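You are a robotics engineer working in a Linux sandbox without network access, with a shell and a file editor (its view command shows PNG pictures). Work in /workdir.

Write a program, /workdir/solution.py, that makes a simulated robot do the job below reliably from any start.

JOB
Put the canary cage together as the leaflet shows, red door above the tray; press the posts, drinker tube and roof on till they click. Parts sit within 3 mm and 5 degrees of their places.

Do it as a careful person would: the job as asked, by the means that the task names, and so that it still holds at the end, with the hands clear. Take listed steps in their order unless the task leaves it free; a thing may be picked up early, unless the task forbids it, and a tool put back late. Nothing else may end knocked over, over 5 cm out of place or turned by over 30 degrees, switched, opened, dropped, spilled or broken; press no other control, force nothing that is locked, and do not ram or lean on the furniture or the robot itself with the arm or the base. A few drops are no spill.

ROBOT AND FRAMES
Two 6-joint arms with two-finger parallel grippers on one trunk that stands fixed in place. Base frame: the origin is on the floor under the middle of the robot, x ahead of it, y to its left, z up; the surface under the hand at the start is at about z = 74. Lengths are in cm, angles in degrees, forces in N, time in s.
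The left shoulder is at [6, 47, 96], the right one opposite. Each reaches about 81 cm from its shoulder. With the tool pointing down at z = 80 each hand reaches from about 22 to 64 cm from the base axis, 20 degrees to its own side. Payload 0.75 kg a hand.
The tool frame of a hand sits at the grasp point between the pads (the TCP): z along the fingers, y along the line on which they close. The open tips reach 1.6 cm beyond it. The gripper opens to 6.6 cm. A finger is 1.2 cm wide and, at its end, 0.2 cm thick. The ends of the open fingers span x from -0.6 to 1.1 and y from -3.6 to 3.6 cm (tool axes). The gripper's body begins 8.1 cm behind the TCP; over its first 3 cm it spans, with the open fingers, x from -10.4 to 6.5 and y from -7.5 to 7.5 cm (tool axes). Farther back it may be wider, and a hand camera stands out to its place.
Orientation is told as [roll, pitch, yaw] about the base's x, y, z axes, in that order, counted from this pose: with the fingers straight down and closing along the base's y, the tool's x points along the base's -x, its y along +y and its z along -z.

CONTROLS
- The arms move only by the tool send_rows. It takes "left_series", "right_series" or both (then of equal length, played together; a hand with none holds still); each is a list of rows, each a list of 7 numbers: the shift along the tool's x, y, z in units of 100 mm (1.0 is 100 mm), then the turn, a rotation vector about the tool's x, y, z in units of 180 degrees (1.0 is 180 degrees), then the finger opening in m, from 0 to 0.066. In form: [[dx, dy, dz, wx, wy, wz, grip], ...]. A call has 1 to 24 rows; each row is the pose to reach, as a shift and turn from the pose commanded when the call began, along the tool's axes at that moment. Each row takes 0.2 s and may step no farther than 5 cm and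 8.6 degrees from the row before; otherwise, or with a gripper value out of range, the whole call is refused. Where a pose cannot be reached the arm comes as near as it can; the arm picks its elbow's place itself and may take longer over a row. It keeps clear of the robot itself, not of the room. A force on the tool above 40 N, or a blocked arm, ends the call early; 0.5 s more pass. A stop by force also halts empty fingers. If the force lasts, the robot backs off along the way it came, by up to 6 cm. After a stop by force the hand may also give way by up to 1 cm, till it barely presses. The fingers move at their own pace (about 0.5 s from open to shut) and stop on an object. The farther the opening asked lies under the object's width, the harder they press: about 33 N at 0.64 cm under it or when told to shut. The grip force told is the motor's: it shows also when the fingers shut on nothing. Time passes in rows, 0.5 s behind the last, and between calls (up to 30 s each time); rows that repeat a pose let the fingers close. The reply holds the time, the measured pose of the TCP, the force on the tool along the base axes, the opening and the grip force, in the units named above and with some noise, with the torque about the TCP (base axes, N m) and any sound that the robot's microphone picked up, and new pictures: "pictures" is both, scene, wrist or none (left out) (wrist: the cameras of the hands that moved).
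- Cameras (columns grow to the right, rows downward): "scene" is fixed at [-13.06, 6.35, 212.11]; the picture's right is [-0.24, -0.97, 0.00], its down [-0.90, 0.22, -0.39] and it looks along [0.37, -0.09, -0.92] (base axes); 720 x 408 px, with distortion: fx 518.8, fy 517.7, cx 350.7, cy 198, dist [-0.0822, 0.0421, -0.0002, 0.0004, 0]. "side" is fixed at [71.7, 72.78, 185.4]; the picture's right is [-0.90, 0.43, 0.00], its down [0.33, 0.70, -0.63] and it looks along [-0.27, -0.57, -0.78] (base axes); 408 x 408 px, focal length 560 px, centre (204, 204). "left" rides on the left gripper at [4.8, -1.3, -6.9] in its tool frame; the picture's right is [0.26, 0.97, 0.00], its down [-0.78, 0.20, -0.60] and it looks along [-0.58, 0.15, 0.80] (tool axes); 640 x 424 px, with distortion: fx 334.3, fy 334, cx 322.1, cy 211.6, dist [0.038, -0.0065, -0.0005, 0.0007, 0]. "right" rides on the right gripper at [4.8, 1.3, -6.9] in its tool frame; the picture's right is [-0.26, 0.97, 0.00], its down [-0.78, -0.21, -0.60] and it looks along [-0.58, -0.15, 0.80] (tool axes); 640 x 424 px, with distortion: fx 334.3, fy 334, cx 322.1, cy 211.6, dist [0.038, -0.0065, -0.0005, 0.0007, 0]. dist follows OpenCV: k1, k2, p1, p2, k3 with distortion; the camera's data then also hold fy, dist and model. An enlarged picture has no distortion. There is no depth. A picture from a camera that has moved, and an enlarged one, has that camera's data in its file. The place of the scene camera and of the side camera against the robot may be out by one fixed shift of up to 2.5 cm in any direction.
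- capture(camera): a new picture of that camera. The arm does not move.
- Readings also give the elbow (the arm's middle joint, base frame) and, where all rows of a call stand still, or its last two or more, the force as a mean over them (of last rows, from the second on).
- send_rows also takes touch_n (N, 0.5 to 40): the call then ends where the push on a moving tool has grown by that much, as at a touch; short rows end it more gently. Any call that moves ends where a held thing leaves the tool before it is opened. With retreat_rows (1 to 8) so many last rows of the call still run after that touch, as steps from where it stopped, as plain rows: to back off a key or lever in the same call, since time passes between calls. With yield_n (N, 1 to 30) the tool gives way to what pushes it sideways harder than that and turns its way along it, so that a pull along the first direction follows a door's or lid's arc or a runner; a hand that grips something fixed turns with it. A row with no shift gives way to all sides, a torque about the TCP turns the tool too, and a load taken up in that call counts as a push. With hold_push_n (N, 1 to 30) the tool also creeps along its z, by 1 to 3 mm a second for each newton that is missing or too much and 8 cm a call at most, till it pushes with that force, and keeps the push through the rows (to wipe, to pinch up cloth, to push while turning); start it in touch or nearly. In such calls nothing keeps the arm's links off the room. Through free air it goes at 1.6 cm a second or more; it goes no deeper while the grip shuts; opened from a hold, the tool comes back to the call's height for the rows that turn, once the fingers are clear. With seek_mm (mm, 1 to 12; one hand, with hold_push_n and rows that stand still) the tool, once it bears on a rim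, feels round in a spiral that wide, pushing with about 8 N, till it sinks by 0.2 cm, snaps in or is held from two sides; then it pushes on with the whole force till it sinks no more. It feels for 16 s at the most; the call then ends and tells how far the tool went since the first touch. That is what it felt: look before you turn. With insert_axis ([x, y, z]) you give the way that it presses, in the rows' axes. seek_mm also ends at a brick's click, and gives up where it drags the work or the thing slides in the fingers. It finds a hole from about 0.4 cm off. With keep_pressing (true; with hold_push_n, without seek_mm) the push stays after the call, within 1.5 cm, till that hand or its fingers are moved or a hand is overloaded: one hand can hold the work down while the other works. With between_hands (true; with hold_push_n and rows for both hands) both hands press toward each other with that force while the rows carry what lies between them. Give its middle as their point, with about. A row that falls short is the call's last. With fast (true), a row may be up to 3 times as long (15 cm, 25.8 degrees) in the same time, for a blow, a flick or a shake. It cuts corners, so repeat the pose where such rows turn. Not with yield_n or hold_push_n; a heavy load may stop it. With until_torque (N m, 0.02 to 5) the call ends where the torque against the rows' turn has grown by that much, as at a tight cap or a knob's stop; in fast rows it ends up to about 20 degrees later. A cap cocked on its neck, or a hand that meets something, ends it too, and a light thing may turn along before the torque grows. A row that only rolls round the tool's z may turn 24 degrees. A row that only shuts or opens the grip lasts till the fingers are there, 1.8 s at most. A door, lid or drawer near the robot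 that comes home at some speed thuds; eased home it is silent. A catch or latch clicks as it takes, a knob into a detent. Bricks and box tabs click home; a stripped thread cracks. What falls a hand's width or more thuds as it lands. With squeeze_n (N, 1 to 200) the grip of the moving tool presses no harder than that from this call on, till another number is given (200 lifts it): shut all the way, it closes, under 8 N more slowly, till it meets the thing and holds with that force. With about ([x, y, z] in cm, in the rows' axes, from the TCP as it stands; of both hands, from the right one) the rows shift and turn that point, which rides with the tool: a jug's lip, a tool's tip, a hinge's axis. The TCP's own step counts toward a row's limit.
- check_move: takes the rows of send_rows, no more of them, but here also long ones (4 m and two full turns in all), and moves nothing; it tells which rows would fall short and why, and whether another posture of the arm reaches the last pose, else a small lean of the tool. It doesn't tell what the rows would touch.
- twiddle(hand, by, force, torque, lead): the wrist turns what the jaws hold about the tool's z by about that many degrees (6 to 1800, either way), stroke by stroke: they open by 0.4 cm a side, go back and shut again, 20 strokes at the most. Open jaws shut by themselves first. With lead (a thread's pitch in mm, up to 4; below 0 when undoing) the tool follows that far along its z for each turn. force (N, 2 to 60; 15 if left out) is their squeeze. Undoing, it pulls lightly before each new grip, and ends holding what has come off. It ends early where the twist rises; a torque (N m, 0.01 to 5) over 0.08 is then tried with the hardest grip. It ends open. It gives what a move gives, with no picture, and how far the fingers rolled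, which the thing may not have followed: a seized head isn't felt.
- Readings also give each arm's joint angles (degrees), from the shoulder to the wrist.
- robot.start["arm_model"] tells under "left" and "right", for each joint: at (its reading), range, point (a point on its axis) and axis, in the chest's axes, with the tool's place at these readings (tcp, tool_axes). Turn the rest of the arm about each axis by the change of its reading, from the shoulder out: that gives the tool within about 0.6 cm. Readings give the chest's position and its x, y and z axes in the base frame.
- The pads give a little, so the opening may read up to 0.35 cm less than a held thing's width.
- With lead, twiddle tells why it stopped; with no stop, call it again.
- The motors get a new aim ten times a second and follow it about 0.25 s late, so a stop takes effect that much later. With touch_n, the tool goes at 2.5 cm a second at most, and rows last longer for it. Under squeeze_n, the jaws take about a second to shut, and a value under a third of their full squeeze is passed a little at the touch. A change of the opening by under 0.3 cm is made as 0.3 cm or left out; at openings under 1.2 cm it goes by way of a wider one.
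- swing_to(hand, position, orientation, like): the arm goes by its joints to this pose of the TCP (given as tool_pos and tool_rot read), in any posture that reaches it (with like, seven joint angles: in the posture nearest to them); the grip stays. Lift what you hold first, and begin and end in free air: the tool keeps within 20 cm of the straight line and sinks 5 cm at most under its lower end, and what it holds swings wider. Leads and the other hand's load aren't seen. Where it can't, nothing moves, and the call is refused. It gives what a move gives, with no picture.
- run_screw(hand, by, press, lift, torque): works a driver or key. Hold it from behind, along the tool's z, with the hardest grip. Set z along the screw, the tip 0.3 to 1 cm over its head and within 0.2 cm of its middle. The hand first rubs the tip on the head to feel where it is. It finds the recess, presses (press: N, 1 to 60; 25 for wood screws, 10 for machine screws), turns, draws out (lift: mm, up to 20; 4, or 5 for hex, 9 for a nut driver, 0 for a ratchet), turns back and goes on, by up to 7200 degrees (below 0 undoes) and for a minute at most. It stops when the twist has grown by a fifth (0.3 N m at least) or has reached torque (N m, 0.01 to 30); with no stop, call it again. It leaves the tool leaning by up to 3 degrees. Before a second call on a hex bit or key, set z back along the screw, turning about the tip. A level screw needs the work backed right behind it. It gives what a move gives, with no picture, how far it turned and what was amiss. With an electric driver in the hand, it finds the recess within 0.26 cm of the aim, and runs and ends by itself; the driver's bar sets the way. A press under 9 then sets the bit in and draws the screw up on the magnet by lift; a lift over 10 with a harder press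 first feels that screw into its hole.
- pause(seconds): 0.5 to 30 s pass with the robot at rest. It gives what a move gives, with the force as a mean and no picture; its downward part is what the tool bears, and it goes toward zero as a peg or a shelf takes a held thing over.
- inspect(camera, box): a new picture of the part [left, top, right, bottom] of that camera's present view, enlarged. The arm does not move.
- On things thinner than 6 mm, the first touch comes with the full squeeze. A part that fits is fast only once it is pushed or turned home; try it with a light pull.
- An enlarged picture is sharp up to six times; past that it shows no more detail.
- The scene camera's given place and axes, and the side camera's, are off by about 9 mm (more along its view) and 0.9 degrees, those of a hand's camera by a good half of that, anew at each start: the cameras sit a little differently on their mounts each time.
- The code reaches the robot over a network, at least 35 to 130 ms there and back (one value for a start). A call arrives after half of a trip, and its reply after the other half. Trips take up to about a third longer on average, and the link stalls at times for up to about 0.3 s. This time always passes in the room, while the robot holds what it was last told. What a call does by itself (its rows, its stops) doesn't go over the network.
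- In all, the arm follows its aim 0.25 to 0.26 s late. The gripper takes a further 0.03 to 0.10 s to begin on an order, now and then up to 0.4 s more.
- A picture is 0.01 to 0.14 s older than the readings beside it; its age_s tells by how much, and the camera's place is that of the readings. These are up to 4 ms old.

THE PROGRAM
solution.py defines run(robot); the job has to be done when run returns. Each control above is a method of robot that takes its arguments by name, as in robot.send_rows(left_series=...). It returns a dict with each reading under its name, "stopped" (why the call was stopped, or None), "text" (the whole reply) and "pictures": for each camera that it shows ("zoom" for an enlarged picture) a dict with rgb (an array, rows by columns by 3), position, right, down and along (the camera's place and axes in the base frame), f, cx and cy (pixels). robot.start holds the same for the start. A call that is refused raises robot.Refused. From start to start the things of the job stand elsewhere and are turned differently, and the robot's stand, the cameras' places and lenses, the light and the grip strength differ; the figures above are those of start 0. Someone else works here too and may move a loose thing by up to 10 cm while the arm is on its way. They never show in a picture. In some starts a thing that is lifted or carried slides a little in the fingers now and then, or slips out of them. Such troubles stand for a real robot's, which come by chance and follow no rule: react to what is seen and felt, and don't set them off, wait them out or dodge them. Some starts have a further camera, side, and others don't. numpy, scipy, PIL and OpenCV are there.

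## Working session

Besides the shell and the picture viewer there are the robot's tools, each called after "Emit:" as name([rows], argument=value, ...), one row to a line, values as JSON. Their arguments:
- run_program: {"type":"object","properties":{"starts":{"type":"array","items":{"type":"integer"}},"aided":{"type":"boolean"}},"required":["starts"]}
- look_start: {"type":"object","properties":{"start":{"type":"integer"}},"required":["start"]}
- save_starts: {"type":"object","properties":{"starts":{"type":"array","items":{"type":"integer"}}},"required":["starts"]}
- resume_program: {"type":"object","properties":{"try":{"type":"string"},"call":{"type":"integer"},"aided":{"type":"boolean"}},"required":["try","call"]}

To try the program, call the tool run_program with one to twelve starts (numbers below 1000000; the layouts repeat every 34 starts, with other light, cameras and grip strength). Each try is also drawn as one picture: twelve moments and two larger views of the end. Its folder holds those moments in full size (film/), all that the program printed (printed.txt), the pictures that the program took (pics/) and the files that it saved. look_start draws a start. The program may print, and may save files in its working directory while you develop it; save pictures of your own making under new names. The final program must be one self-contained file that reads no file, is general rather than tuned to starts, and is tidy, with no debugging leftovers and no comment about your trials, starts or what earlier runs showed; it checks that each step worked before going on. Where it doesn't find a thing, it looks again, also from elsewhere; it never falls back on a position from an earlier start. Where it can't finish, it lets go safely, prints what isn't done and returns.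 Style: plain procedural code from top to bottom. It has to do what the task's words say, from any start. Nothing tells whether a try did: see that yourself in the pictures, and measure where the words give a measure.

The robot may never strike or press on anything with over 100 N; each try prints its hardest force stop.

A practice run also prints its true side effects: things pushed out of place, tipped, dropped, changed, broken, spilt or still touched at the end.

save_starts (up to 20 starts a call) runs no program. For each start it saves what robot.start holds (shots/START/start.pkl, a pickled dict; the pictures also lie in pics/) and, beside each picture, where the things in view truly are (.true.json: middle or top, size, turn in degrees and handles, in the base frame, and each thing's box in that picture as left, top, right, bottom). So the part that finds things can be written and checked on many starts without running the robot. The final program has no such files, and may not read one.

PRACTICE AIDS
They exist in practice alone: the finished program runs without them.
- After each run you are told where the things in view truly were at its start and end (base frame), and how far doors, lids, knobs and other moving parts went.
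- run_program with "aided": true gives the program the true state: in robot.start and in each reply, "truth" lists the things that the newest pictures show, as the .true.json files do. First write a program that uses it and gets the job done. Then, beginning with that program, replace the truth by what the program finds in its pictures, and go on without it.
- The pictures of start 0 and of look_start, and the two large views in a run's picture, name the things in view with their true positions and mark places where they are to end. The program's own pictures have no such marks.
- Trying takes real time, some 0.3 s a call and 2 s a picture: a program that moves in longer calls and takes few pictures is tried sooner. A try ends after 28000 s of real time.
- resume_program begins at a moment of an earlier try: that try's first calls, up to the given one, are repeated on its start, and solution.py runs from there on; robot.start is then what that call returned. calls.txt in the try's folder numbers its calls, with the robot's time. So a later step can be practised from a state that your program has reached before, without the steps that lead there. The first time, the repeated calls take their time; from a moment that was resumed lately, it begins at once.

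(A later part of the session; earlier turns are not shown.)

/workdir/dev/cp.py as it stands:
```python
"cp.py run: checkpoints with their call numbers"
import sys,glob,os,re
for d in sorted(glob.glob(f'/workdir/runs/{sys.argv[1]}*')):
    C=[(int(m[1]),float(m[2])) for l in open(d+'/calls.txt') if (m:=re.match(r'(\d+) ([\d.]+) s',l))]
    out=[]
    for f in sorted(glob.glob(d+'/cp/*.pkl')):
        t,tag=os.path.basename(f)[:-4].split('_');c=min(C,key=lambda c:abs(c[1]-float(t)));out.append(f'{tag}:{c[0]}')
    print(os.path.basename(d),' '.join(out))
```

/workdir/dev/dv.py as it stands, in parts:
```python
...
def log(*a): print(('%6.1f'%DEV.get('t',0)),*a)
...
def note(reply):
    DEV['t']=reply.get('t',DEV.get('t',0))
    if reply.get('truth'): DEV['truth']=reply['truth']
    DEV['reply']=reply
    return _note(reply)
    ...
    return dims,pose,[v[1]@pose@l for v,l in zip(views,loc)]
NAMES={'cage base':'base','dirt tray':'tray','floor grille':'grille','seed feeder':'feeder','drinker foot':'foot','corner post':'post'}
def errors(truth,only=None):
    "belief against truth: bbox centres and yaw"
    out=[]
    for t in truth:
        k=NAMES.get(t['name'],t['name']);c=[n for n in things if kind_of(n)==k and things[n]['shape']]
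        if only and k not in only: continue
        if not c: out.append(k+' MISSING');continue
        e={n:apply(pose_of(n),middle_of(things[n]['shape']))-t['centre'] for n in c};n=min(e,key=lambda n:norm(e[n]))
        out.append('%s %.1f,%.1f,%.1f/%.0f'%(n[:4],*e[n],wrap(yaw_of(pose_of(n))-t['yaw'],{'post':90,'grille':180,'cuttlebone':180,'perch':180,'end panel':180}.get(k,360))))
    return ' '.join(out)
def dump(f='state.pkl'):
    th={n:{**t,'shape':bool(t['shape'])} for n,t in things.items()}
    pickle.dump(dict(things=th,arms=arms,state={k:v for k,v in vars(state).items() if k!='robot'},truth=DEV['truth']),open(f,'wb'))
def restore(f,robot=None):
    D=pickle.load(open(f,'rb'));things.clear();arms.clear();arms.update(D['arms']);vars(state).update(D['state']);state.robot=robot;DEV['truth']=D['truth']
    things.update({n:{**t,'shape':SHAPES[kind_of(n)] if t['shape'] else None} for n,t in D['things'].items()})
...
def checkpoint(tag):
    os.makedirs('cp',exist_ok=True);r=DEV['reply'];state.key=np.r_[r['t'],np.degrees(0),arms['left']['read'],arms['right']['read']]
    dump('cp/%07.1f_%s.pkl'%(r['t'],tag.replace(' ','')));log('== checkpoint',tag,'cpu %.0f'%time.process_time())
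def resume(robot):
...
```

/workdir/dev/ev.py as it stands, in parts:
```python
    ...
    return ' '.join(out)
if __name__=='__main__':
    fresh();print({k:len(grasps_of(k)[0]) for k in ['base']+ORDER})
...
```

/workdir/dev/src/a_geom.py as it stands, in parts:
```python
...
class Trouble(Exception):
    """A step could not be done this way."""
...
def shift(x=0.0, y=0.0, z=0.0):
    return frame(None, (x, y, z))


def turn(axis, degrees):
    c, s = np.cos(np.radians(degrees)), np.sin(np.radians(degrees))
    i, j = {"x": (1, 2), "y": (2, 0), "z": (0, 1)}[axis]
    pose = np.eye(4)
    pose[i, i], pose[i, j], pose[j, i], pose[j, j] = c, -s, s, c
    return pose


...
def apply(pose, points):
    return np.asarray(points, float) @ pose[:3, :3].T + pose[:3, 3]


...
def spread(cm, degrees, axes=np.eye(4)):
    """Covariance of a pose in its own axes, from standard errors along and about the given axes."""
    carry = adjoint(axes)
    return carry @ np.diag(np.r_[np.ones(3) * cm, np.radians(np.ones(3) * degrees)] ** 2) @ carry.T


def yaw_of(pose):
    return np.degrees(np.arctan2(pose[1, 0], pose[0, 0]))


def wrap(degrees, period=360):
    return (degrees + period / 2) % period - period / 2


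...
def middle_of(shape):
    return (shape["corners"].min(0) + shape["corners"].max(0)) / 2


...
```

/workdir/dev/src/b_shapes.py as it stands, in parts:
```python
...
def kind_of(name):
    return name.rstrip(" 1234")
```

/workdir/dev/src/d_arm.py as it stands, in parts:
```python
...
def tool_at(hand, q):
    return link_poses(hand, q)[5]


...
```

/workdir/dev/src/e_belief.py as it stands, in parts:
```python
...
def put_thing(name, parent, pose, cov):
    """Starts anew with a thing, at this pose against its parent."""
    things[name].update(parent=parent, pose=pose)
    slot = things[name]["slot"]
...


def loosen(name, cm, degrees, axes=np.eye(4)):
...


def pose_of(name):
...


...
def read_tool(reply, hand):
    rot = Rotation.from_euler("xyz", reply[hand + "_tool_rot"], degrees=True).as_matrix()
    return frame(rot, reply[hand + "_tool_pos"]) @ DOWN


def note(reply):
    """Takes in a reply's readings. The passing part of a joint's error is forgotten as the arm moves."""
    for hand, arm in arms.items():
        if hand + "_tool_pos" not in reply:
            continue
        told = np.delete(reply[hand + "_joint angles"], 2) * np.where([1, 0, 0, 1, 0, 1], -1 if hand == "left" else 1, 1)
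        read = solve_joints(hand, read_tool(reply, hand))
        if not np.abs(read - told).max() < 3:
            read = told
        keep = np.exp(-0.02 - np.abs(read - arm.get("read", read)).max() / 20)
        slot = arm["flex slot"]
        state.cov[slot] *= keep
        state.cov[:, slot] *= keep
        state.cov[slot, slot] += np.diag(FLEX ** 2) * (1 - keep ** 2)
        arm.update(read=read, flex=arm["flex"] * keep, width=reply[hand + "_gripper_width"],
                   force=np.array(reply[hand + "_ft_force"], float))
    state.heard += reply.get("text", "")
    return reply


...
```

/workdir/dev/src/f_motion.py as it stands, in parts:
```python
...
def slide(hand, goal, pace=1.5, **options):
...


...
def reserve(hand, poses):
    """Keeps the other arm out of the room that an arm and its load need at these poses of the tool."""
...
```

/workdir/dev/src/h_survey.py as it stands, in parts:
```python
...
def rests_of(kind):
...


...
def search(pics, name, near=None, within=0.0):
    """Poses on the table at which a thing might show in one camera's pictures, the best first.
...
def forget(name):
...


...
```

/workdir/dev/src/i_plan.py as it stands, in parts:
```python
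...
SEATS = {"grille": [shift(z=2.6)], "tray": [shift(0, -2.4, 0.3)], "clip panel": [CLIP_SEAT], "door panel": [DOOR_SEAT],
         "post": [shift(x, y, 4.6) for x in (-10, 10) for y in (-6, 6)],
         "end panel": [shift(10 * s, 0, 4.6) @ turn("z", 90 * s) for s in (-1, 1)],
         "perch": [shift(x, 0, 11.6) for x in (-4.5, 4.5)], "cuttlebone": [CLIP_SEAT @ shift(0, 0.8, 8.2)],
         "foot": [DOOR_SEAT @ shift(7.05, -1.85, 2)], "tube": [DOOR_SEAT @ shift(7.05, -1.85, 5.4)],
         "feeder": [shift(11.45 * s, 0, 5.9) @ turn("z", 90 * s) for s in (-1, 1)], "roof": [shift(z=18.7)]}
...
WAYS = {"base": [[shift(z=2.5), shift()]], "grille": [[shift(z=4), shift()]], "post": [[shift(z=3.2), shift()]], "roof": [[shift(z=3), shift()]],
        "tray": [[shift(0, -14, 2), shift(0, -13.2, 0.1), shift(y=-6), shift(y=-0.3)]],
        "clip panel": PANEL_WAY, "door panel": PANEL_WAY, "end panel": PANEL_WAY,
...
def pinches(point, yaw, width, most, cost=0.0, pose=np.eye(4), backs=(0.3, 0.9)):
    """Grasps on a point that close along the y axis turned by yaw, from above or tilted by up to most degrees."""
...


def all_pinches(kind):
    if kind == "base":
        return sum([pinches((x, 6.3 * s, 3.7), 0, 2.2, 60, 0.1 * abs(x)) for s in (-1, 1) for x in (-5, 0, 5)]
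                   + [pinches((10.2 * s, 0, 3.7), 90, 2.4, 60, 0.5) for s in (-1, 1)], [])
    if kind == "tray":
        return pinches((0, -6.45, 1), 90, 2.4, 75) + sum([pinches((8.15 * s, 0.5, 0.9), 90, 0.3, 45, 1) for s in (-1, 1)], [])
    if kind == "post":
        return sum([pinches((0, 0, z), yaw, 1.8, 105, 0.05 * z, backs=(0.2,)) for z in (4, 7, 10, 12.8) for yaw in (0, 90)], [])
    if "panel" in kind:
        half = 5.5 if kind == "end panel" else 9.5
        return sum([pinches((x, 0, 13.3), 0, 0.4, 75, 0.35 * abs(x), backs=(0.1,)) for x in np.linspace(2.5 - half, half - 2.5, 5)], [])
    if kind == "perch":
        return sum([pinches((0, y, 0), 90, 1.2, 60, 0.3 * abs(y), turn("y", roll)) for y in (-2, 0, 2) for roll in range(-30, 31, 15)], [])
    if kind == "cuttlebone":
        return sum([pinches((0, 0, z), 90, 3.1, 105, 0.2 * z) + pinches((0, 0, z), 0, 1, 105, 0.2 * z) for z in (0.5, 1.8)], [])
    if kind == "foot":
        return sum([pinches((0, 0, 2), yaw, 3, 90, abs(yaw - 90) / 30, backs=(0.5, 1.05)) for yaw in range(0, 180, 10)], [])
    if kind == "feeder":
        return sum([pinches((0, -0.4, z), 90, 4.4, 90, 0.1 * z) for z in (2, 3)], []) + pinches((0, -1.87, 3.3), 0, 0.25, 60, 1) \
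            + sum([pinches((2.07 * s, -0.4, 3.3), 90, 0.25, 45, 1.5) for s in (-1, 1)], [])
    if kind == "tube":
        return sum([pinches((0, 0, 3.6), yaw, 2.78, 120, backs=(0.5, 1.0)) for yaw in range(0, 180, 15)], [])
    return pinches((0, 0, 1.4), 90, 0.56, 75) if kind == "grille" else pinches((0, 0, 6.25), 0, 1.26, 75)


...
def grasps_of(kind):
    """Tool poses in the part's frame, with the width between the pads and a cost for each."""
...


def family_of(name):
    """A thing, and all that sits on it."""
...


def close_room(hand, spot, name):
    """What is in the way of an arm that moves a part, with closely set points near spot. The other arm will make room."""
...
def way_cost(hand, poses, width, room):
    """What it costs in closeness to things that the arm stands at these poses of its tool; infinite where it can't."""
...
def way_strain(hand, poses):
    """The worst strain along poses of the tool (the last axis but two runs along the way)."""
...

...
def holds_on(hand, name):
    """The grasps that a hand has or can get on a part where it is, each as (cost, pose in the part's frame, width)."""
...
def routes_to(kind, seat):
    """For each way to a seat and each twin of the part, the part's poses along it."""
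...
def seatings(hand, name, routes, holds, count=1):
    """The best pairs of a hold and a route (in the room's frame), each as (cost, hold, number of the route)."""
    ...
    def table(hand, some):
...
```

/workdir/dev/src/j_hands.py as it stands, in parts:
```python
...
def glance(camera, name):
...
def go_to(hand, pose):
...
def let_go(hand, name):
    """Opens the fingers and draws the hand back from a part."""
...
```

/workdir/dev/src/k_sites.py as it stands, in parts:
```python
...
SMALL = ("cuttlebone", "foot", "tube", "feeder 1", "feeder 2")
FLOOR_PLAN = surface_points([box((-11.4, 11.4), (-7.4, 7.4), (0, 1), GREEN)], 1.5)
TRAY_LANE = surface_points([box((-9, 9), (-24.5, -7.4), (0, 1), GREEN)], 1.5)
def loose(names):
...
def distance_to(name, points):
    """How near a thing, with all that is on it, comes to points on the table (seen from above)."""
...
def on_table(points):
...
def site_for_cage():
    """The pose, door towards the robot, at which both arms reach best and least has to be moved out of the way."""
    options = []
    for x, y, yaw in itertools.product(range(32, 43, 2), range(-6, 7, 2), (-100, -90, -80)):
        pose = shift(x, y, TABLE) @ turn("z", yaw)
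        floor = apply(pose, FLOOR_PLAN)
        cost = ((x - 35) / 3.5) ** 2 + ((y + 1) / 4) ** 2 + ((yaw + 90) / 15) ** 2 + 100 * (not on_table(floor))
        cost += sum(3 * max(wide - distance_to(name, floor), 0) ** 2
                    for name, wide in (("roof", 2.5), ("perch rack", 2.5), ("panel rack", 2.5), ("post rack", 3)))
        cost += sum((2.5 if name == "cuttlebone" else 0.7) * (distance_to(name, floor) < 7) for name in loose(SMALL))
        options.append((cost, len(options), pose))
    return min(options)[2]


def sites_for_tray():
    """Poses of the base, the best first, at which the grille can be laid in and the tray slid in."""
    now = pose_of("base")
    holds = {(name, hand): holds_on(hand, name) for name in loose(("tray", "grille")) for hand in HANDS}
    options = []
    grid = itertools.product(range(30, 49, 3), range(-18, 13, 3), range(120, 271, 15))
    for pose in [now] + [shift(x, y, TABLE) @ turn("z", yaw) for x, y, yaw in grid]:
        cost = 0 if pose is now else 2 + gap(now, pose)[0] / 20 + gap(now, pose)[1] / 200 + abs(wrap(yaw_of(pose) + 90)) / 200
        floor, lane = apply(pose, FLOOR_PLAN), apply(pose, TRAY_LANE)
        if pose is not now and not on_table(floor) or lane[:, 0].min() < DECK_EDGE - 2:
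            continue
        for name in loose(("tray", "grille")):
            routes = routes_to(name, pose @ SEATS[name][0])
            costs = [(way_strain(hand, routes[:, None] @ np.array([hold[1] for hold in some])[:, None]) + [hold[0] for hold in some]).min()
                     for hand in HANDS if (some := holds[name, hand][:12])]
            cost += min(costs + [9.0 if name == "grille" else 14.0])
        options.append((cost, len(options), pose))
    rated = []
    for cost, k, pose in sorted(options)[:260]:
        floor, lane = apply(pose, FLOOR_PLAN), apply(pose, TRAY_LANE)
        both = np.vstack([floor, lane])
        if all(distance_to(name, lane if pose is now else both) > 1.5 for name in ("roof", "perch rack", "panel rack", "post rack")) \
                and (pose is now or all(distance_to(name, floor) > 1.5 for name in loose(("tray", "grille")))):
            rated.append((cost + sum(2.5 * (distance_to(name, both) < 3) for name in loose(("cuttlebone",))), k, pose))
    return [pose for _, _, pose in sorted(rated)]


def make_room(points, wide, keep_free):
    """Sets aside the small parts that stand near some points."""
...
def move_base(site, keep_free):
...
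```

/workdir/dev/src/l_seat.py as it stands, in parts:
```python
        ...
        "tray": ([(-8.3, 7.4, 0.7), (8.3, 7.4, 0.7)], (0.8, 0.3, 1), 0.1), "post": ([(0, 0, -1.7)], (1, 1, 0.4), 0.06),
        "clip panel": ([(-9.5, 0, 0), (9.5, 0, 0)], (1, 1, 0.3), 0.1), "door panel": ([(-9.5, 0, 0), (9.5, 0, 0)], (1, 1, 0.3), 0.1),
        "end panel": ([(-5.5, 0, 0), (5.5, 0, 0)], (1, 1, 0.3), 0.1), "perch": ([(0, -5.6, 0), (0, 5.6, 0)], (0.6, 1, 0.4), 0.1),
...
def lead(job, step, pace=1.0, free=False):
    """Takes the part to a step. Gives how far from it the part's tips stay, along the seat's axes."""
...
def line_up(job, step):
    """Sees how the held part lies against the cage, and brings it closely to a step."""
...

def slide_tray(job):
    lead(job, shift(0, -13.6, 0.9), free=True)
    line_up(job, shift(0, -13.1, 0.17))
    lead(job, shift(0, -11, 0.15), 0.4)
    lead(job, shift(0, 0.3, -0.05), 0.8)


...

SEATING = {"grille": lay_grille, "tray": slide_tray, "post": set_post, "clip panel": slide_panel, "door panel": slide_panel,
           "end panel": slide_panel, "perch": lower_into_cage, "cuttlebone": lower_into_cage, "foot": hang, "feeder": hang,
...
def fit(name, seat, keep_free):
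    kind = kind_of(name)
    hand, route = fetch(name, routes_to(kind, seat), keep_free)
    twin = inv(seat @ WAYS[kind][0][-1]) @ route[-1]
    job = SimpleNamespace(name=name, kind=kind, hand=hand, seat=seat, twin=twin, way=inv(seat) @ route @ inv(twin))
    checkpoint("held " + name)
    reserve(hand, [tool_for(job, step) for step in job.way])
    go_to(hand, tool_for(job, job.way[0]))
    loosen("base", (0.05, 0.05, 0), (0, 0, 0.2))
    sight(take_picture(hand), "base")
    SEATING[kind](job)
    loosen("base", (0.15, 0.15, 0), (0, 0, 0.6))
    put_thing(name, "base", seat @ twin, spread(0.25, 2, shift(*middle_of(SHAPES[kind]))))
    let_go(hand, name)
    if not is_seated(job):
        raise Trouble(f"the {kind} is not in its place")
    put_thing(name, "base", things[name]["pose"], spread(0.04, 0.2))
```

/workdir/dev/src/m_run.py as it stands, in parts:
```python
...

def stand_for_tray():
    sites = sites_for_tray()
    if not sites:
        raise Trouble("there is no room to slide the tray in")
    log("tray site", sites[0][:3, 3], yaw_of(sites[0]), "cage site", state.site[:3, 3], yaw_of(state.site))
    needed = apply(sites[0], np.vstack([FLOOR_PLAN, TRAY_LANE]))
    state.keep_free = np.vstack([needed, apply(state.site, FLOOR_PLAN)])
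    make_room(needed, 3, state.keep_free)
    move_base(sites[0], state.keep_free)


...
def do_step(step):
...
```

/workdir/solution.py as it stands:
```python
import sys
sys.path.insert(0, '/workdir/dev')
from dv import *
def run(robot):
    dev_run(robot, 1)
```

```bash
cd /workdir/dev; python cp.py 017; for s in 0 1 2 3; do grep -E "errors|checkp" ../runs/017_start$s/out.txt; done
cat > dry.py <<'E'
"kinematic dry run of the whole job with a perfect robot and no pictures"
import dv,traceback
from dv import *
class Fake:
    class Refused(Exception): pass
    def __init__(s): s.t=0;s.q={h:arms[h]['read'].copy() for h in HANDS};s.w={h:6.6 for h in HANDS};s.next=0
    def reply(s):
        r={'t':s.t,'stopped':None,'text':'click'}
        for h in HANDS:
            p=tool_at(h,s.q[h])@DOWN;sg=np.where([1,0,0,1,0,1],-1 if h=='left' else 1,1)
            r.update({h+'_tool_pos':p[:3,3],h+'_tool_rot':Rotation.from_matrix(p[:3,:3]).as_euler('xyz',degrees=True),h+'_joint angles':np.insert(s.q[h]*sg,2,0),h+'_gripper_width':s.w[h],h+'_ft_force':[0,0,0]})
        return r
    def swing_to(s,**k): return s.reply()
def follow(hand,path,free=True,press=None,hold=0,**o):
    r=state.robot;r.q[hand]=path[-1]-arms[hand]['offset'];arms[hand]['flex']*=0;r.t+=.2*len(path)+.8;r.w[hand]=arms[hand]['span'] if arms[hand]['holds'] else arms[hand]['grip'];note(r.reply());return True
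def set_grip(hand,width,rows=3,**o):
    r=state.robot;r.w[hand]=width+.8 if width<arms[hand]['grip'] else width;arms[hand]['grip']=width;r.t+=1.5;note(r.reply())
def measure(names,*a,**k): return {n:[True] for n in names}
dv.follow=follow;dv.set_grip=set_grip;dv.measure=measure;dv.sight=lambda *a,**k:True;dv.take_picture=lambda *a,**k:None;dv.checkpoint=lambda t:None
def truth_of(s):
    tr=[]
    for cam in('scene','side','left','right'):
        f=f'/workdir/shots/{s}/pics/000_{cam}.true.json'
        if os.path.exists(f):
            t2=json.load(open(f));t2=t2 if isinstance(t2,list) else t2['things']
            tr+=[t for t in t2 if not any(t['name']==u['name'] and norm(np.subtract(t['centre'],u['centre']))<.5 for u in tr)]
    return tr
def load(s):
    restore(glob.glob('/workdir/runs/017_start0/cp/*')[0]);tr=truth_of(s);by=lambda n:[t for t in tr if t['name']==n];cov=spread(.1,.5)
    rng=np.random.default_rng(s)
    for h in HANDS: arms[h]['offset']=rng.normal(size=6)*[1,.5,.5,2,2,2]
    def put(n,t): put_thing(n,None,shift(*t['centre'])@turn('z',t['yaw'])@shift(*-middle_of(SHAPES[kind_of(n)])),cov)
    for n,k in(('base','cage base'),('tray','dirt tray'),('grille','floor grille'),('cuttlebone','cuttlebone'),('foot','drinker foot')): put(n,by(k)[0])
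    for i,t in enumerate(by('seed feeder')): put(f'feeder {i+1}',t)
    d=by('door panel')[0];put_thing('panel rack',None,shift(*d['centre'][:2],74)@turn('z',d['yaw'])@shift(0,-.7,0),cov)
    p=by('perch');put_thing('perch rack',None,shift(*np.mean([t['centre'][:2] for t in p],0),74)@turn('z',p[0]['yaw']),cov)
    p=by('corner post');a,b=np.array(p[0]['centre']),np.array(p[1]['centre']);u=(b-a)/norm(b-a)
    put_thing('post rack',None,shift(*(a+7.5*u)[:2],74)@turn('z',np.degrees(np.arctan2(u[1],u[0]))-90),cov)
    for r in RACKED:
        for n,pl in RACKED[r].items(): put_thing(n,r,pl,cov)
    F=glob.glob(f'/workdir/runs/*_start{s}/cp/*_s1.pkl');known={}
    if F: D=pickle.load(open(F[0],'rb'));known={n:D['things'][n]['pose'] for n in('roof','tube')}
    for n,lo,hi in(('roof',(50,-45),(58,-30)),('tube',(22,-15),(30,12))):
        if n in known: put_thing(n,None,known[n],cov);continue
        best=[]
        for _ in range(150):
            things[n]['pose']=P=shift(*rng.uniform(lo,hi),74)@turn('z',rng.uniform(0,360) if n=='tube' else rng.normal(-90,8))@rests_of(n)[0]
            pts=apply(P,SHAPES[n]['cloud']);dd=min(distance_to(o,pts) for o in loose(things) if o!=n);best.append((min(dd,3.5),-len(best),P))
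            if dd>3.5: break
        things[n]['pose']=max(best)[2]
    state.table[:]=9;state.clutter=np.zeros((0,3))
    state.robot=Fake();note(state.robot.reply());state.site=site_for_cage();state.keep_free=apply(state.site,FLOOR_PLAN);state.done=1
if __name__=='__main__':
    out=sys.stdout;os.makedirs('dry',exist_ok=True)
    for s in map(int,sys.argv[1].split(',')):
        sys.stdout=open(f'dry/{s}.txt','w',buffering=1);t0=time.process_time();load(s);fails=[]
        for k in range(1,len(STEPS)):
            log('STEP',k,STEPS[k],'cpu %.0f'%(time.process_time()-t0));dump(f'dry/{s}_{k}.pkl')
            try: do_step(STEPS[k])
            except Exception as e: traceback.print_exc(file=sys.stdout);fails.append(f'{k} {STEPS[k]}: {e}');break
        txt=open(f'dry/{s}.txt').read()
        print(s,'cpu %.0f t %.0f'%(time.process_time()-t0,state.robot.t),'grips',txt.count(' grip '),fails,file=out,flush=True)
E
timeout 500 python dry.py 0; tail -30 dry/0.txt | cut -c1-200
```

```text
017_start0 s1:35
017_start1 s1:38
017_start2 s1:35
017_start3 s1:35
  79.5 == checkpoint s1 cpu 41
  79.5 errors base -0.1,-0.0,-0.0/-0 tray -0.1,0.0,0.0/0 gril -0.1,-0.1,0.0/0 door -0.1,0.0,0.0/-0 clip -0.1,0.1,-0.0/-0 end  -0.1,0.1,0.1/-0 end  -0.1,0.1,0.0/-0 perc -0.0,-0.0,-0.0/-0 perc -0.1,-0.0,-0.0/-0 cutt 0.1,-0.1,-0.0/6 feed -0.0,-0.0,-0.0/-0 feed -0.1,-0.1,-0.0/-0 foot -0.0,0.0,-0.0/-0 post -0.0,0.0,0.0/-0 post -0.0,0.1,0.1/-0 post -0.1,0.0,0.1/-0
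  89.1 == checkpoint s1 cpu 41
  89.1 errors base -0.2,0.2,-0.0/1 tray -0.9,-0.0,-0.0/1 gril 0.2,-0.1,0.0/1 door -0.9,0.5,0.0/1 clip -0.8,0.6,-0.0/1 end  -1.0,0.4,0.1/1 end  -0.7,0.4,0.1/1 perc 0.3,0.0,-0.0/1 perc 0.3,0.1,-0.0/1 cutt 0.7,-0.2,0.0/-2 feed 0.6,-0.2,-0.0/1 feed 0.8,0.1,-0.0/1 foot -0.2,-0.0,-0.0/1 post -0.4,0.5,0.0/1 post -0.3,0.5,0.0/1 post -0.2,0.5,0.0/1
  79.5 == checkpoint s1 cpu 38
  79.5 errors base 0.1,-0.6,-0.0/-0 tray 0.2,-0.5,0.0/-0 gril 0.0,-0.6,0.0/0 door 0.3,-0.6,0.0/-0 clip 0.3,-0.6,0.0/-0 end  0.3,-0.6,0.0/-0 end  0.2,-0.6,0.0/-0 perc 0.0,-0.6,-0.0/-1 perc 0.0,-0.7,-0.0/-1 cutt 0.1,-0.6,-0.0/-5 feed -0.0,-0.6,-0.0/0 feed 0.0,-0.7,-0.0/-0 foot 0.1,-0.4,0.0/-0 post 0.1,-0.6,0.1/-0 post 0.2,-0.6,0.1/-0 post 0.2,-0.6,0.1/-0
  79.9 == checkpoint s1 cpu 40
  79.9 errors base 0.1,-0.3,-0.0/-0 tray 0.1,-0.3,0.0/-0 gril 0.2,-0.3,0.0/0 door 0.1,-0.2,0.0/0 clip 0.2,-0.2,0.0/0 end  0.1,-0.2,0.1/0 end  0.2,-0.2,0.1/0 perc 0.1,-0.3,-0.0/-0 perc 0.1,-0.3,-0.0/-0 cutt 0.2,-0.4,0.0/-6 feed 0.1,-0.4,-0.0/0 feed 0.1,-0.3,-0.0/-0 foot 0.1,-0.3,0.0/-0 post 0.2,-0.3,0.0/0 post 0.2,-0.3,0.1/0 post 0.1,-0.2,0.1/0
0 cpu 18 t 98 grips 4 ["3 tray: the arms can't bring the tray to its place"]
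  84.5   lead [-0.26 -0.31  4.79] miss [-0.  0.  0.] force [0. 0. 0.] width 0.56
  85.5   lead [-0.26 -0.31  3.99] miss [ 0.  0. -0.] force [0. 0. 0.] width 0.56
  85.5    settle right 0.000
  87.3   lead [-0.26 -0.31  2.74] miss [-0.  0.  0.] force [0. 0. 0.] width 0.56
  88.7   lead [0.29 0.24 2.74] miss [-0. -0.  0.] force [0. 0. 0.] width 0.56
  91.5   lead [0.2  0.17 2.08] miss [ 0.  0. -0.] force [0. 0. 0.] width 0.56
  93.7   lead [0.13 0.13 1.1 ] miss [ 0.  0. -0.] force [0. 0. 0.] width 0.56
  95.3   lead [ 0.05  0.05 -0.1 ] miss [-0.  0.  0.] force [0. 0. 0.] width 0.56
  98.4 seated? grille [True] [0. 0. 0. 0. 0. 0.]
  98.4 STEP 3 tray cpu 17
  98.4 plan tray {'cost': inf}
Traceback (most recent call last):
  File "/workdir/dev/dry.py", line 59, in <module>
    try: do_step(STEPS[k])
         ~~~~~~~^^^^^^^^^^
  File "/workdir/dev/src/m_run.py", line 55, in do_step
    {"ready": get_ready, "tray site": stand_for_tray, "cage site": stand_for_cage}.get(step, lambda: fit_next(step))()
    ~~~~~~~~~~~~~~~~~~~~~~~~~~~~~~~~~~~~~~~~~~~~~~~~~~~~~~~~~~~~~~~~~~~~~~~~~~~~~~~~~~~~~~~~~~~~~~~~~~~~~~~~~~~~~~~~^^
  File "/workdir/dev/src/m_run.py", line 55, in <lambda>
    {"ready": get_ready, "tray site": stand_for_tray, "cage site": stand_for_cage}.get(step, lambda: fit_next(step))()
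                                                                                                     ~~~~~~~~^^^^^^
  File "/workdir/dev/src/m_run.py", line 47, in fit_next
    fit(names[0], seat, state.keep_free)
    ~~~^^^^^^^^^^^^^^^^^^^^^^^^^^^^^^^^^
  File "/workdir/dev/src/l_seat.py", line 151, in fit
    hand, route = fetch(name, routes_to(kind, seat), keep_free)
                  ~~~~~^^^^^^^^^^^^^^^^^^^^^^^^^^^^^^^^^^^^^^^^
  File "/workdir/dev/src/j_hands.py", line 128, in fetch
    raise Trouble(f"the arms can't bring the {kind_of(name)} to its place")
dv.Trouble: the arms can't bring the tray to its place
```

```bash
cd /workdir/dev; grep -E "STEP|plan|site" dry/0.txt | cut -c1-200; cat > t.py <<'E'
from dry import *
restore('dry/0_3.pkl');state.robot=Fake()
name='tray';routes=pose_of('base')@routes_to(name,SEATS[name][0]);print(pose_of('base'),routes[0,:,:3,3])
for h in HANDS:
    H=holds_on(h,name);print(h,len(H))
    every=[(c,g,w) for g,w,c in zip(*grasps_of(name))]
    for lab,S in(('H',H),('all',every)):
        if not S: continue
        T=way_strain(h,routes[:,None]@np.array([x[1] for x in S])[:,None]);room=close_room(h,routes[0,-1,:3,3],name)
        print(lab,[(round(T[0,k],1),S[k][2],[way_cost(h,[p@S[k][1]],S[k][2],room) for p in routes[0]]) for k in np.argsort(T[0])[:4]])
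E
python t.py | cut -c1-600
```

```text
   0.0 STEP 1 tray site cpu 0
   0.0 tray site [42. -6. 74.] -90.00000000000001 cage site [34. -2. 74.] -90.0
   0.0 plan foot {'cost': np.float64(0.25), 'hand': 'right', 'hold': 0.2, 'route': np.int64(119)}
  11.3 plan foot {'cost': np.float64(0.0), 'hand': 'right', 'hold': 0.0, 'route': np.int64(121)}
  22.4 plan tube {'cost': np.float64(0.8), 'hand': 'right', 'hold': 0.8, 'route': np.int64(76)}
  33.1 plan tube {'cost': np.float64(0.0), 'hand': 'right', 'hold': 0.0, 'route': np.int64(4)}
  43.2 plan base {'cost': np.float64(0.15), 'hand': 'right', 'hold': 0.1, 'route': np.int64(0)}
  53.1 plan base {'cost': np.float64(0.0), 'hand': 'right', 'hold': 0.0, 'route': np.int64(0)}
  66.4 STEP 2 grille cpu 16
  66.4 plan grille {'cost': np.float64(0.6461107836595692), 'hand': 'right', 'hold': 0.6, 'route': np.int64(1)}
  76.1 plan grille {'cost': np.float64(0.0), 'hand': 'right', 'hold': 0.0, 'route': np.int64(1)}
  98.4 STEP 3 tray cpu 17
  98.4 plan tray {'cost': inf}
    try: do_step(STEPS[k])
    {"ready": get_ready, "tray site": stand_for_tray, "cage site": stand_for_cage}.get(step, lambda: fit_next(step))()
    {"ready": get_ready, "tray site": stand_for_tray, "cage site": stand_for_cage}.get(step, lambda: fit_next(step))()
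[[-0.  1.  0. 42.]
 [-1. -0.  0. -6.]
 [ 0.  0.  1. 74.]
 [ 0.  0.  0.  1.]] [[25.6 -6.  76.3]
 [26.4 -6.  74.4]
 [33.6 -6.  74.3]
 [39.3 -6.  74.3]]
left 2
H [(np.float64(0.0), np.float64(0.3), [0, 0, inf, inf]), (np.float64(inf), np.float64(0.3), [inf, inf, inf, inf])]
all [(np.float64(0.0), np.float64(0.3), [inf, inf, inf, inf]), (np.float64(0.0), np.float64(0.3), [inf, inf, inf, inf]), (np.float64(0.0), np.float64(0.3), [inf, inf, inf, inf]), (np.float64(0.0), np.float64(0.3), [inf, inf, inf, inf])]
right 0
all [(np.float64(0.0), np.float64(2.4), [inf, inf, inf, inf]), (np.float64(0.0), np.float64(2.4), [inf, inf, inf, inf]), (np.float64(0.0), np.float64(2.4), [inf, inf, inf, inf]), (np.float64(0.0), np.float64(2.4), [inf, inf, inf, inf])]
```

```bash
cd /workdir/dev; cat > sub.py <<'E'
def sub(f,a,b):
    f='/workdir/dev/src/'+f if not f.startswith('/') else f
    s=open(f).read(); assert a in s,(f,a[:60]); open(f,'w').write(s.replace(a,b,1))
def redef(f,name,new):
    "replaces a top-level function"
    import re
    f='/workdir/dev/src/'+f;s=open(f).read();m=re.search(r'^def '+name+r'\(.*?(?=\n\n\n|\Z)',s,re.S|re.M);assert m,name
    s=s[:m.start()]+new.strip('\n')+s[m.end():];open(f,'w').write(s.rstrip('\n')+'\n')
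E
python - <<'E'
from sub import *
sub('i_plan.py','shift(0, -13.2, 0.1), shift(y=-6), shift(y=-0.3)]]','shift(0, -13.2, 0.1), shift(y=-8.2)]]')
sub('i_plan.py','sum([pinches((8.15 * s, 0.5, 0.9), 90, 0.3, 45, 1) for s in (-1, 1)], [])','sum([pinches((8.15 * s, y, 0.8), 90, 0.3, 60, 1 - 0.2 * y, backs=(1.1,)) for s in (-1, 1) for y in (-1.5, 0.5)], []) \\\n            + pinches((0, -5.1, 1.3), 0, 0.6, 45, 1, shift(2.8)) + pinches((0, -5.1, 1.3), 0, 0.6, 45, 1, shift(-2.8))')
redef('k_sites.py','sites_for_tray','''
def tray_pushes(base, out):
    """Ways for shut fingers to push the tray home by its knob, when it stands out by some cm."""
    tools = [turn("z", aside) @ turn("x", tilt) @ DOWN @ turn("z", spin) @ shift(z=-1.5)
             for aside in (-30, 0, 30) for tilt in (0, 20, 40, 60) for spin in (0, 90, 180, 270)]
    tips = [shift(0, -11.5 - out, 4.5), shift(0, -11.5 - out, 1.3), shift(0, -9.3, 1.3)]
    return np.array([[base @ tip @ tool for tip in tips] for tool in tools])


def best_push(ways):
    """The cost, the hand and the way of the best push."""
    best = np.inf, None, None
    for hand in HANDS:
        costs, room = way_strain(hand, ways), {**close_room(hand, ways[0, 1, :3, 3], "tray"), "tight": 0}
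        for k in np.argsort(costs):
            if costs[k] < best[0] and (cost := costs[k] + way_cost(hand, ways[k], 0.0, room)) < best[0]:
                best = cost, hand, ways[k]
    return best


def site_for_tray():
    """The pose of the base at which the grille can be laid in and the tray slid in with least ado."""
    now, parts = pose_of("base"), loose(("grille", "tray"))
    holds = {(name, hand): holds_on(hand, name) for name in parts for hand in HANDS}
    options = []
    for pose in [now] + [shift(x, y, TABLE) @ turn("z", yaw) for x, y, yaw in
                         itertools.product(range(30, 49, 3), range(-18, 13, 3), range(120, 271, 15))]:
        cost = 0 if pose is now else 2 + gap(now, pose)[0] / 20 + gap(now, pose)[1] / 200 + abs(wrap(yaw_of(pose) + 90)) / 200
        floor, both = apply(pose, FLOOR_PLAN), apply(pose, np.vstack([FLOOR_PLAN, TRAY_LANE]))
        if pose is now or on_table(both):
            options.append((cost + min(way_strain(hand, tray_pushes(pose, 8.2)).min() for hand in HANDS), len(options), pose, floor, both))
    clouds = {name: plan_of(name) for name in loose(things) if name != "base"}
    best, kept = (np.inf, None), {name: thing.copy() for name, thing in things.items()}
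    for cost, _, pose, floor, both in sorted(options):
        if cost > best[0] - 0.5:
            break
        near = {name: cloud.query((floor if name in parts else both)[:, :2])[0].min() for name, cloud in clouds.items()}
        if pose is not now and min(near[name] for name in near if name not in SMALL) < 1.5:
            continue
        things["base"]["pose"] = pose
        for name in near:
            if name in SMALL and near[name] < 3:
                cost += 2.5 if name == "cuttlebone" else 0.5
                forget(name)
        cost += best_push(tray_pushes(pose, 8.2))[0]
        for name in parts:
            routes = pose @ routes_to(name, SEATS[name][0])
            cost += cost < best[0] and min([9] + [found[0] for hand in HANDS for found in seatings(hand, name, routes, holds[name, hand])])
            if name == "tray" and cost < best[0] and min(apply(routes[0, 1], SHAPES[name]["corners"])[:, 0]) < 0:
                cost = np.inf
        best = min(best, (cost, pose), key=lambda option: option[0])
        for name, thing in kept.items():
            things[name].update(thing)
    log("tray site cost", best[0])
    if best[1] is None:
        raise Trouble("there is no room to slide the tray in")
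    return best[1]
''')
sub('k_sites.py','''            if name == "tray" and cost < best[0] and min(apply(routes[0, 1], SHAPES[name]["corners"])[:, 0]) < 0:
                cost = np.inf
''','')
redef('k_sites.py','distance_to','''
def plan_of(name):
    """A thing, with all that is on it, as seen from above."""
    return cKDTree(np.vstack([apply(pose_of(kin), things[kin]["shape"]["cloud"]) for kin in family_of(name) if things[kin]["shape"]])[:, :2])


def distance_to(name, points):
    return plan_of(name).query(points[:, :2])[0].min()
''')
redef('m_run.py','stand_for_tray','''
def stand_for_tray():
    site = site_for_tray()
    log("tray site", site[:3, 3], yaw_of(site), "cage site", state.site[:3, 3], yaw_of(state.site))
    needed = apply(site, np.vstack([FLOOR_PLAN, TRAY_LANE]))
    state.keep_free = np.vstack([needed, apply(state.site, FLOOR_PLAN)])
    make_room(needed, 3, state.keep_free)
    move_base(site, state.keep_free)
''')
redef('l_seat.py','slide_tray','''
def start_tray(job):
    lead(job, shift(0, -13.6, 0.9), free=True)
    line_up(job, shift(0, -13.1, 0.17))
    lead(job, shift(0, -11, 0.15), 0.4)
    lead(job, shift(0, -8.2, -0.15), 0.6)


def push_tray():
    """Pushes the tray in with shut fingers, till the base gives way a little."""
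    out = SEATS["tray"][0][1, 3] - things["tray"]["pose"][1, 3]
    _, hand, way = best_push(tray_pushes(pose_of("base"), out))
    if hand is None:
        raise Trouble("the tray's knob is out of reach")
    way = inv(pose_of("base")) @ way
    reserve(hand, pose_of("base") @ way)
    arms[hand]["grip"] = 0.0
    go_to(hand, pose_of("base") @ way[0])
    glance(hand, "base")
    for tool, pace in ((way[1], 1.0), (way[2], 0.7), (shift(0, -1.5, 0.5) @ way[2], 1.0), (shift(0, -2.5, 4) @ way[2], 1.5)):
        slide(hand, pose_of("base") @ tool, pace, free=False)
    arms[hand]["needs"] = []
    loosen("base", (0.4, 0.5, 0), (0, 0, 2))
    put_thing("tray", "base", SEATS["tray"][0], spread((0.08, 0.5, 0.05), 0.3))
''')
sub('l_seat.py','"tray": slide_tray','"tray": start_tray')
sub('l_seat.py','''    put_thing(name, "base", seat @ twin, spread(0.25, 2, shift(*middle_of(SHAPES[kind]))))
    let_go(hand, name)
''','''    put_thing(name, "base", route[-1] if kind == "tray" else seat @ twin, spread(0.25, 2, shift(*middle_of(SHAPES[kind]))))
    let_go(hand, name)
    if kind == "tray":
        push_tray()
''')
E
timeout 550 python dry.py 0,1,2,3; grep -hE "site" dry/[0-3].txt | grep -v STEP| cut -c1-200
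```

```text
0 cpu 26 t 115 grips 5 ['3 tray: no clear way for the left arm']
1 cpu 54 t 239 grips 10 ["9 clip panel: the arms can't bring the clip panel to its place"]
2 cpu 51 t 208 grips 8 ['8 post: no clear way for the right arm']
3 cpu 56 t 334 grips 13 ["12 end panel: the arms can't bring the end panel to its place"]
   0.0 tray site cost 8.562647940001954
   0.0 tray site [42. -6. 74.] -90.00000000000001 cage site [34. -2. 74.] -90.0
    {"ready": get_ready, "tray site": stand_for_tray, "cage site": stand_for_cage}.get(step, lambda: fit_next(step))()
    {"ready": get_ready, "tray site": stand_for_tray, "cage site": stand_for_cage}.get(step, lambda: fit_next(step))()
   0.0 tray site cost 5.327305901390854
   0.0 tray site [42. -9. 74.] -135.0 cage site [34. -2. 74.] -90.0
    {"ready": get_ready, "tray site": stand_for_tray, "cage site": stand_for_cage}.get(step, lambda: fit_next(step))()
    {"ready": get_ready, "tray site": stand_for_tray, "cage site": stand_for_cage}.get(step, lambda: fit_next(step))()
   0.0 tray site cost 5.716926898875801
   0.0 tray site [39. -6. 74.] 180.0 cage site [34.  2. 74.] -90.0
    {"ready": get_ready, "tray site": stand_for_tray, "cage site": stand_for_cage}.get(step, lambda: fit_next(step))()
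    {"ready": get_ready, "tray site": stand_for_tray, "cage site": stand_for_cage}.get(step, lambda: fit_next(step))()
   0.0 tray site cost 6.850881760106715
   0.0 tray site [42. -9. 74.] -90.00000000000001 cage site [34. -2. 74.] -90.0
    {"ready": get_ready, "tray site": stand_for_tray, "cage site": stand_for_cage}.get(step, lambda: fit_next(step))()
    {"ready": get_ready, "tray site": stand_for_tray, "cage site": stand_for_cage}.get(step, lambda: fit_next(step))()
```

```bash
cd /workdir/dev; sed -i 's/dev_run(robot, 1)/dev_run(robot, 9)/' ../solution.py; (python dry.py 4,5,6,7,8,9,10,11 > dry_a.txt 2>&1 &); for s in 0 2 3; do grep -E "^  File|Trouble" dry/$s.txt | grep -oE "line [0-9]+, in \w+|Trouble.*" | tr '\n' ';'; echo; grep -E " plan " dry/$s.txt | tail -2 | cut -c1-220; done
```

```text
line 53, in do_step;line 45, in fit_next;line 174, in fit;line 21, in go_to;line 237, in travel;Trouble(f"no clear way for the {hand} arm");Trouble: no clear way for the left arm;
  98.4 plan tray {'cost': np.float64(3.840386888726604), 'hand': 'left', 'hold': 3.8, 'route': np.int64(0)}
 109.7 plan tray {'cost': np.float64(2.2648549702353193e-14), 'hand': 'left', 'hold': 0.0, 'route': np.int64(0)}
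line 53, in do_step;line 45, in fit_next;line 169, in fit;line 131, in fetch;line 86, in pick;line 42, in approach;line 21, in go_to;line 237, in travel;Trouble(f"no clear way for the {hand} arm");Trouble: no clear way for the right arm;
 195.1 plan post 2 {'cost': np.float64(0.0), 'hand': 'right', 'hold': 0.0, 'route': np.int64(3)}
 208.4 plan post 1 {'cost': np.float64(0.8437435386378037), 'hand': 'right', 'hold': 0.8, 'route': np.int64(0)}
line 53, in do_step;line 45, in fit_next;line 169, in fit;line 128, in fetch;Trouble(f"the arms can't bring the {kind_of(name)} to its place");Trouble: the arms can't bring the end panel to its place;
 318.7 plan end panel 1 {'cost': np.float64(0.0), 'hand': 'left', 'hold': 0.0, 'route': np.int64(0)}
 333.8 plan end panel 2 {'cost': inf}
```

Emit:
run_program(starts=[1,3], aided=true)

```text
start 1: the program ran to its end; ended at 133 s after 53 calls; force stops 0; side effects: none; picture: runs/018_start1/film.png
truly, at the start (base frame, cm): cage base middle [45.5, -13.0, 76.3], turned -94.0 degrees; dirt tray middle [34.9, 25.3, 75.0], turned -102.0 degrees; floor grille middle [29.3, -32.1, 75.1], turned -87.0 degrees; door panel middle [58.8, 19.4, 81.5], turned -107.0 degrees; clip panel middle [61.7, 18.5, 81.5], turned 73.0 degrees; end panel middle [55.4, 28.0, 81.5], turned -107.0 degrees; end panel middle [51.2, 14.2, 81.5], turned -107.0 degrees; perch middle [37.9, -34.0, 75.8], turned 0.0 degrees; perch middle [41.5, -34.0, 75.8], turned 0.0 degrees; cuttlebone middle [26.8, -54.9, 77.5], turned -144.0 degrees; seed feeder middle [25.0, -48.7, 76.0], turned -63.0 degrees; seed feeder middle [41.8, -57.6, 76.0], turned 11.0 degrees; drinker foot middle [32.1, -10.7, 76.1], turned -178.0 degrees; corner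 post middle [60.0, -1.4, 83.0], turned -98.0 degrees; corner post middle [59.3, -6.4, 83.0], turned -98.0 degrees; corner post middle [58.6, -11.3, 83.0], turned -98.0 degrees
truly, at the end (base frame, cm): cage base middle [45.5, -13.0, 76.3], turned -94.0 degrees; dirt tray middle [34.9, 25.3, 75.0], turned -102.0 degrees; floor grille middle [29.3, -32.1, 75.1], turned -87.0 degrees; door panel middle [58.8, 19.4, 81.5], turned -107.0 degrees; clip panel middle [61.7, 18.5, 81.5], turned 73.0 degrees; end panel middle [55.4, 28.0, 81.5], turned -107.0 degrees; end panel middle [51.2, 14.2, 81.5], turned -107.0 degrees; perch middle [37.9, -34.0, 75.8], turned 0.0 degrees; perch middle [41.5, -34.0, 75.8], turned 0.0 degrees; cuttlebone middle [26.8, -54.9, 77.5], turned -144.0 degrees; seed feeder middle [25.0, -48.7, 76.0], turned -63.0 degrees; seed feeder middle [41.8, -57.6, 76.0], turned 11.0 degrees; drinker foot middle [33.3, -52.5, 76.1], turned -14.0 degrees; corner post middle [60.0, -1.4, 83.0], turned -98.0 degrees; corner post middle [59.3, -6.4, 83.0], turned -98.0 degrees; corner post middle [58.6, -11.3, 83.0], turned -98.0 degrees
done 1

start 3: the program ran to its end; ended at 171 s after 77 calls; force stops 0; side effects: none; picture: runs/018_start3/film.png
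truly, at the start (base frame, cm): cage base middle [40.8, -7.1, 76.3], turned 83.0 degrees; dirt tray middle [25.0, 21.1, 75.0], turned -92.0 degrees; floor grille middle [22.9, -21.9, 75.1], turned -84.0 degrees; door panel middle [52.4, 24.6, 81.5], turned -66.0 degrees; clip panel middle [55.2, 25.9, 81.5], turned 114.0 degrees; end panel middle [44.2, 28.8, 81.5], turned -66.0 degrees; end panel middle [50.1, 15.7, 81.5], turned -66.0 degrees; perch middle [32.0, -31.8, 75.8], turned 2.0 degrees; perch middle [35.6, -31.7, 75.8], turned 2.0 degrees; cuttlebone middle [42.6, -51.2, 77.5], turned -85.0 degrees; seed feeder middle [24.4, -39.4, 76.0], turned 25.0 degrees; seed feeder middle [25.0, -56.2, 76.0], turned -96.0 degrees; drinker foot middle [24.3, -2.8, 76.1], turned -14.0 degrees; corner post middle [56.3, 1.1, 83.0], turned -96.0 degrees; corner post middle [55.8, -3.9, 83.0], turned -96.0 degrees; corner post middle [55.3, -8.9, 83.0], turned -96.0 degrees
truly, at the end (base frame, cm): cage base middle [38.8, -2.2, 76.3], turned -165.0 degrees; dirt tray middle [25.0, 21.1, 75.0], turned -92.0 degrees; floor grille middle [22.9, -21.9, 75.1], turned -84.0 degrees; door panel middle [52.4, 24.6, 81.5], turned -66.0 degrees; clip panel middle [55.2, 25.9, 81.5], turned 114.0 degrees; end panel middle [44.2, 28.8, 81.5], turned -66.0 degrees; end panel middle [50.1, 15.7, 81.5], turned -66.0 degrees; perch middle [32.0, -31.8, 75.8], turned 2.0 degrees; perch middle [35.6, -31.7, 75.8], turned 2.0 degrees; cuttlebone middle [42.6, -51.2, 77.5], turned -85.0 degrees; seed feeder middle [24.4, -39.4, 76.0], turned 25.0 degrees; seed feeder middle [25.0, -56.2, 76.0], turned -96.0 degrees; drinker foot middle [33.7, 36.2, 76.1], turned -40.0 degrees;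 corner post middle [56.3, 1.1, 83.0], turned -96.0 degrees; corner post middle [55.8, -3.9, 83.0], turned -96.0 degrees; corner post middle [55.3, -8.9, 83.0], turned -96.0 degrees
done 2
```

```bash
cd /workdir/dev; cat > lg.sh <<'E'
#!/bin/bash
# lg.sh run from-regex [exclude]
d=$(ls -d /workdir/runs/$1* | head -1)
awk -v p="$2" '$0~p{f=1} f' $d/out.txt | grep -vE "^    [a-z{~^]|^    +[~^]|Traceback|votes|${3:-zzzz}" | sed -E 's/np\.(float64|int64)\(([^)]*)\)/\2/g; s/([0-9]\.[0-9]{2})[0-9]+/\1/g; s/ +/ /g; s/ camera//; s/File "\/workdir\/dev\/(src\/)?//' | cut -c1-${W:-170}
E
chmod +x lg.sh; ./lg.sh 018_start1 "STEP 1"; ./lg.sh 018_start3 "STEP 1"; cat dry_a.txt
```

```text
 95.7 STEP 1 tray site
 95.7 tray site cost 5.68
 95.7 tray site [ 45.34 -12.35 73.98] -93.07 cage site [34. -2. 74.] -90.0
 95.7 plan foot {'cost': 0.25, 'hand': 'right', 'hold': 0.2, 'route': 6}
 112.0 sight right foot: share 0.71 d2 1.4 [ 0.23 -0.05 -0.05 0.11 -0.15 -0.23]
 113.7 measure foot doubt 0.13 {'foot': []}
 113.7 settle right 0.28
 114.6 settle right 0.14
 116.0 settle right 0.08
 117.9 grip right foot width 2.87 of 3.00 off [-0.07 -0.01 -0.03 0.11 -0.21 -0.18]
 119.2 sight right foot: share 0.71 d2 4.2 [ 0.02 -0.14 0.17 -0.05 -1.12 0.37]
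 119.2 plan foot {'cost': 0.0, 'hand': 'right', 'hold': 0.0, 'route': 15}
 132.6 sight right foot: share 0.64 d2 5.4 [ 0.01 -0.03 -0. -0.07 0.03 6.86]
 132.6 plan tube {'cost': inf}
 dv.py", line 129, in dev_run
 m_run.py", line 53, in do_step
 m_run.py", line 24, in stand_for_tray
 k_sites.py", line 105, in make_room
 j_hands.py", line 128, in fetch
dv.Trouble: the arms can't bring the tube to its place
 86.6 STEP 1 tray site
 86.6 tray site cost 7.44
 86.6 tray site [39. -3. 74.] -165.00 cage site [34. -2. 74.] -90.0
 86.6 plan foot {'cost': 0.52, 'hand': 'left', 'hold': 0.5, 'route': 82}
 99.5 sight left foot: share 0.72 d2 1.5 [-0.06 0.17 -0.1 0.03 -0. -0.03]
 101.1 sight left foot: share 0.71 d2 2.2 [ 0.05 -0.06 0.08 -0.1 -0.09 0.01]
 101.1 sight right foot: share 0.63 d2 3.6 [ 0.22 0.3 0.26 0.35 -0.27 -0.42]
 101.1 measure foot doubt 0.18 {'foot': [True, True]}
 101.1 settle left 0.23
 108.2 settle left 0.14
 109.9 grip left foot width 2.86 of 3.00 off [ 0.09 0.07 -0.09 0.07 0.14 -0.03]
 111.1 sight left foot: share 0.72 d2 1.0 [ 0.01 -0.21 0.01 -1.26 0.17 -0.4 ]
 111.1 plan foot {'cost': 0.0, 'hand': 'left', 'hold': 0.0, 'route': 19}
 121.8 sight left foot: share 0.67 d2 0.5 [ 0.01 0.08 -0.06 -0.01 -0.01 0.27]
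 121.8 plan tube {'cost': 0.8, 'hand': 'left', 'hold': 0.8, 'route': 5}
 128.6 sight left tube: share 0.76 d2 0.7 [ 0.03 -0.08 0.06 -0.07 -0.01 0.02]
 130.1 measure tube doubt 0.11 {'tube': []}
 130.1 settle left 0.10
 131.5 settle left 0.08
 133.2 grip left tube width 2.62 of 2.78 off [ 0.06 -0.04 -0.03 -0.31 -0.1 0.16]
 134.4 sight left tube: share 0.78 d2 0.5 [ 0.01 -0.12 -0.06 -0.78 -0.1 -0. ]
 134.4 plan tube {'cost': 0.0, 'hand': 'left', 'hold': 0.0, 'route': 3}
 144.4 sight left tube: share 0.77 d2 1.4 [-0.27 -0.08 -0.04 -0.07 0.35 -0.06]
 144.4 plan base {'cost': 0.15, 'hand': 'right', 'hold': 0.1, 'route': 0}
 152.0 sight right base: share 0.71 d2 8.8 [-0.22 -0.2 0.14 -0.3 0.03 -0.23]
 153.8 measure base doubt 0.14 {'base': []}
 153.8 settle right 0.07
 155.2 settle right 0.04
 156.4 grip right base width 2.18 of 2.20 off [-0.02 -0.01 -0.04 0.05 -0.02 0.05]
 157.6 sight right base: share 0.71 d2 8.4 [ 0.08 0.1 -0.15 -1.2 -1.71 0.19]
 157.6 plan base {'cost': 0.0, 'hand': 'right', 'hold': 0.0, 'route': 0}
 170.9 sight right base: share 0.68 d2 1.6 [-0.26 0.17 -0.03 0.2 -0.25 0.03]
 dv.py", line 129, in dev_run
 dv.py", line 115, in checkpoint
KeyError: 't'
4 cpu 36 t 253 grips 9 ["8 post: the arms can't bring the post to its place"]
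5 cpu 58 t 316 grips 12 ["12 end panel: the arms can't bring the end panel to its place"]
6 cpu 19 t 12 grips 1 ['1 tray site: no clear way for the left arm']
7 cpu 46 t 347 grips 12 ["12 end panel: the arms can't bring the end panel to its place"]
8 cpu 53 t 341 grips 13 ["12 end panel: the arms can't bring the end panel to its place"]
9 cpu 40 t 194 grips 7 ["7 post: the arms can't bring the post to its place"]
```

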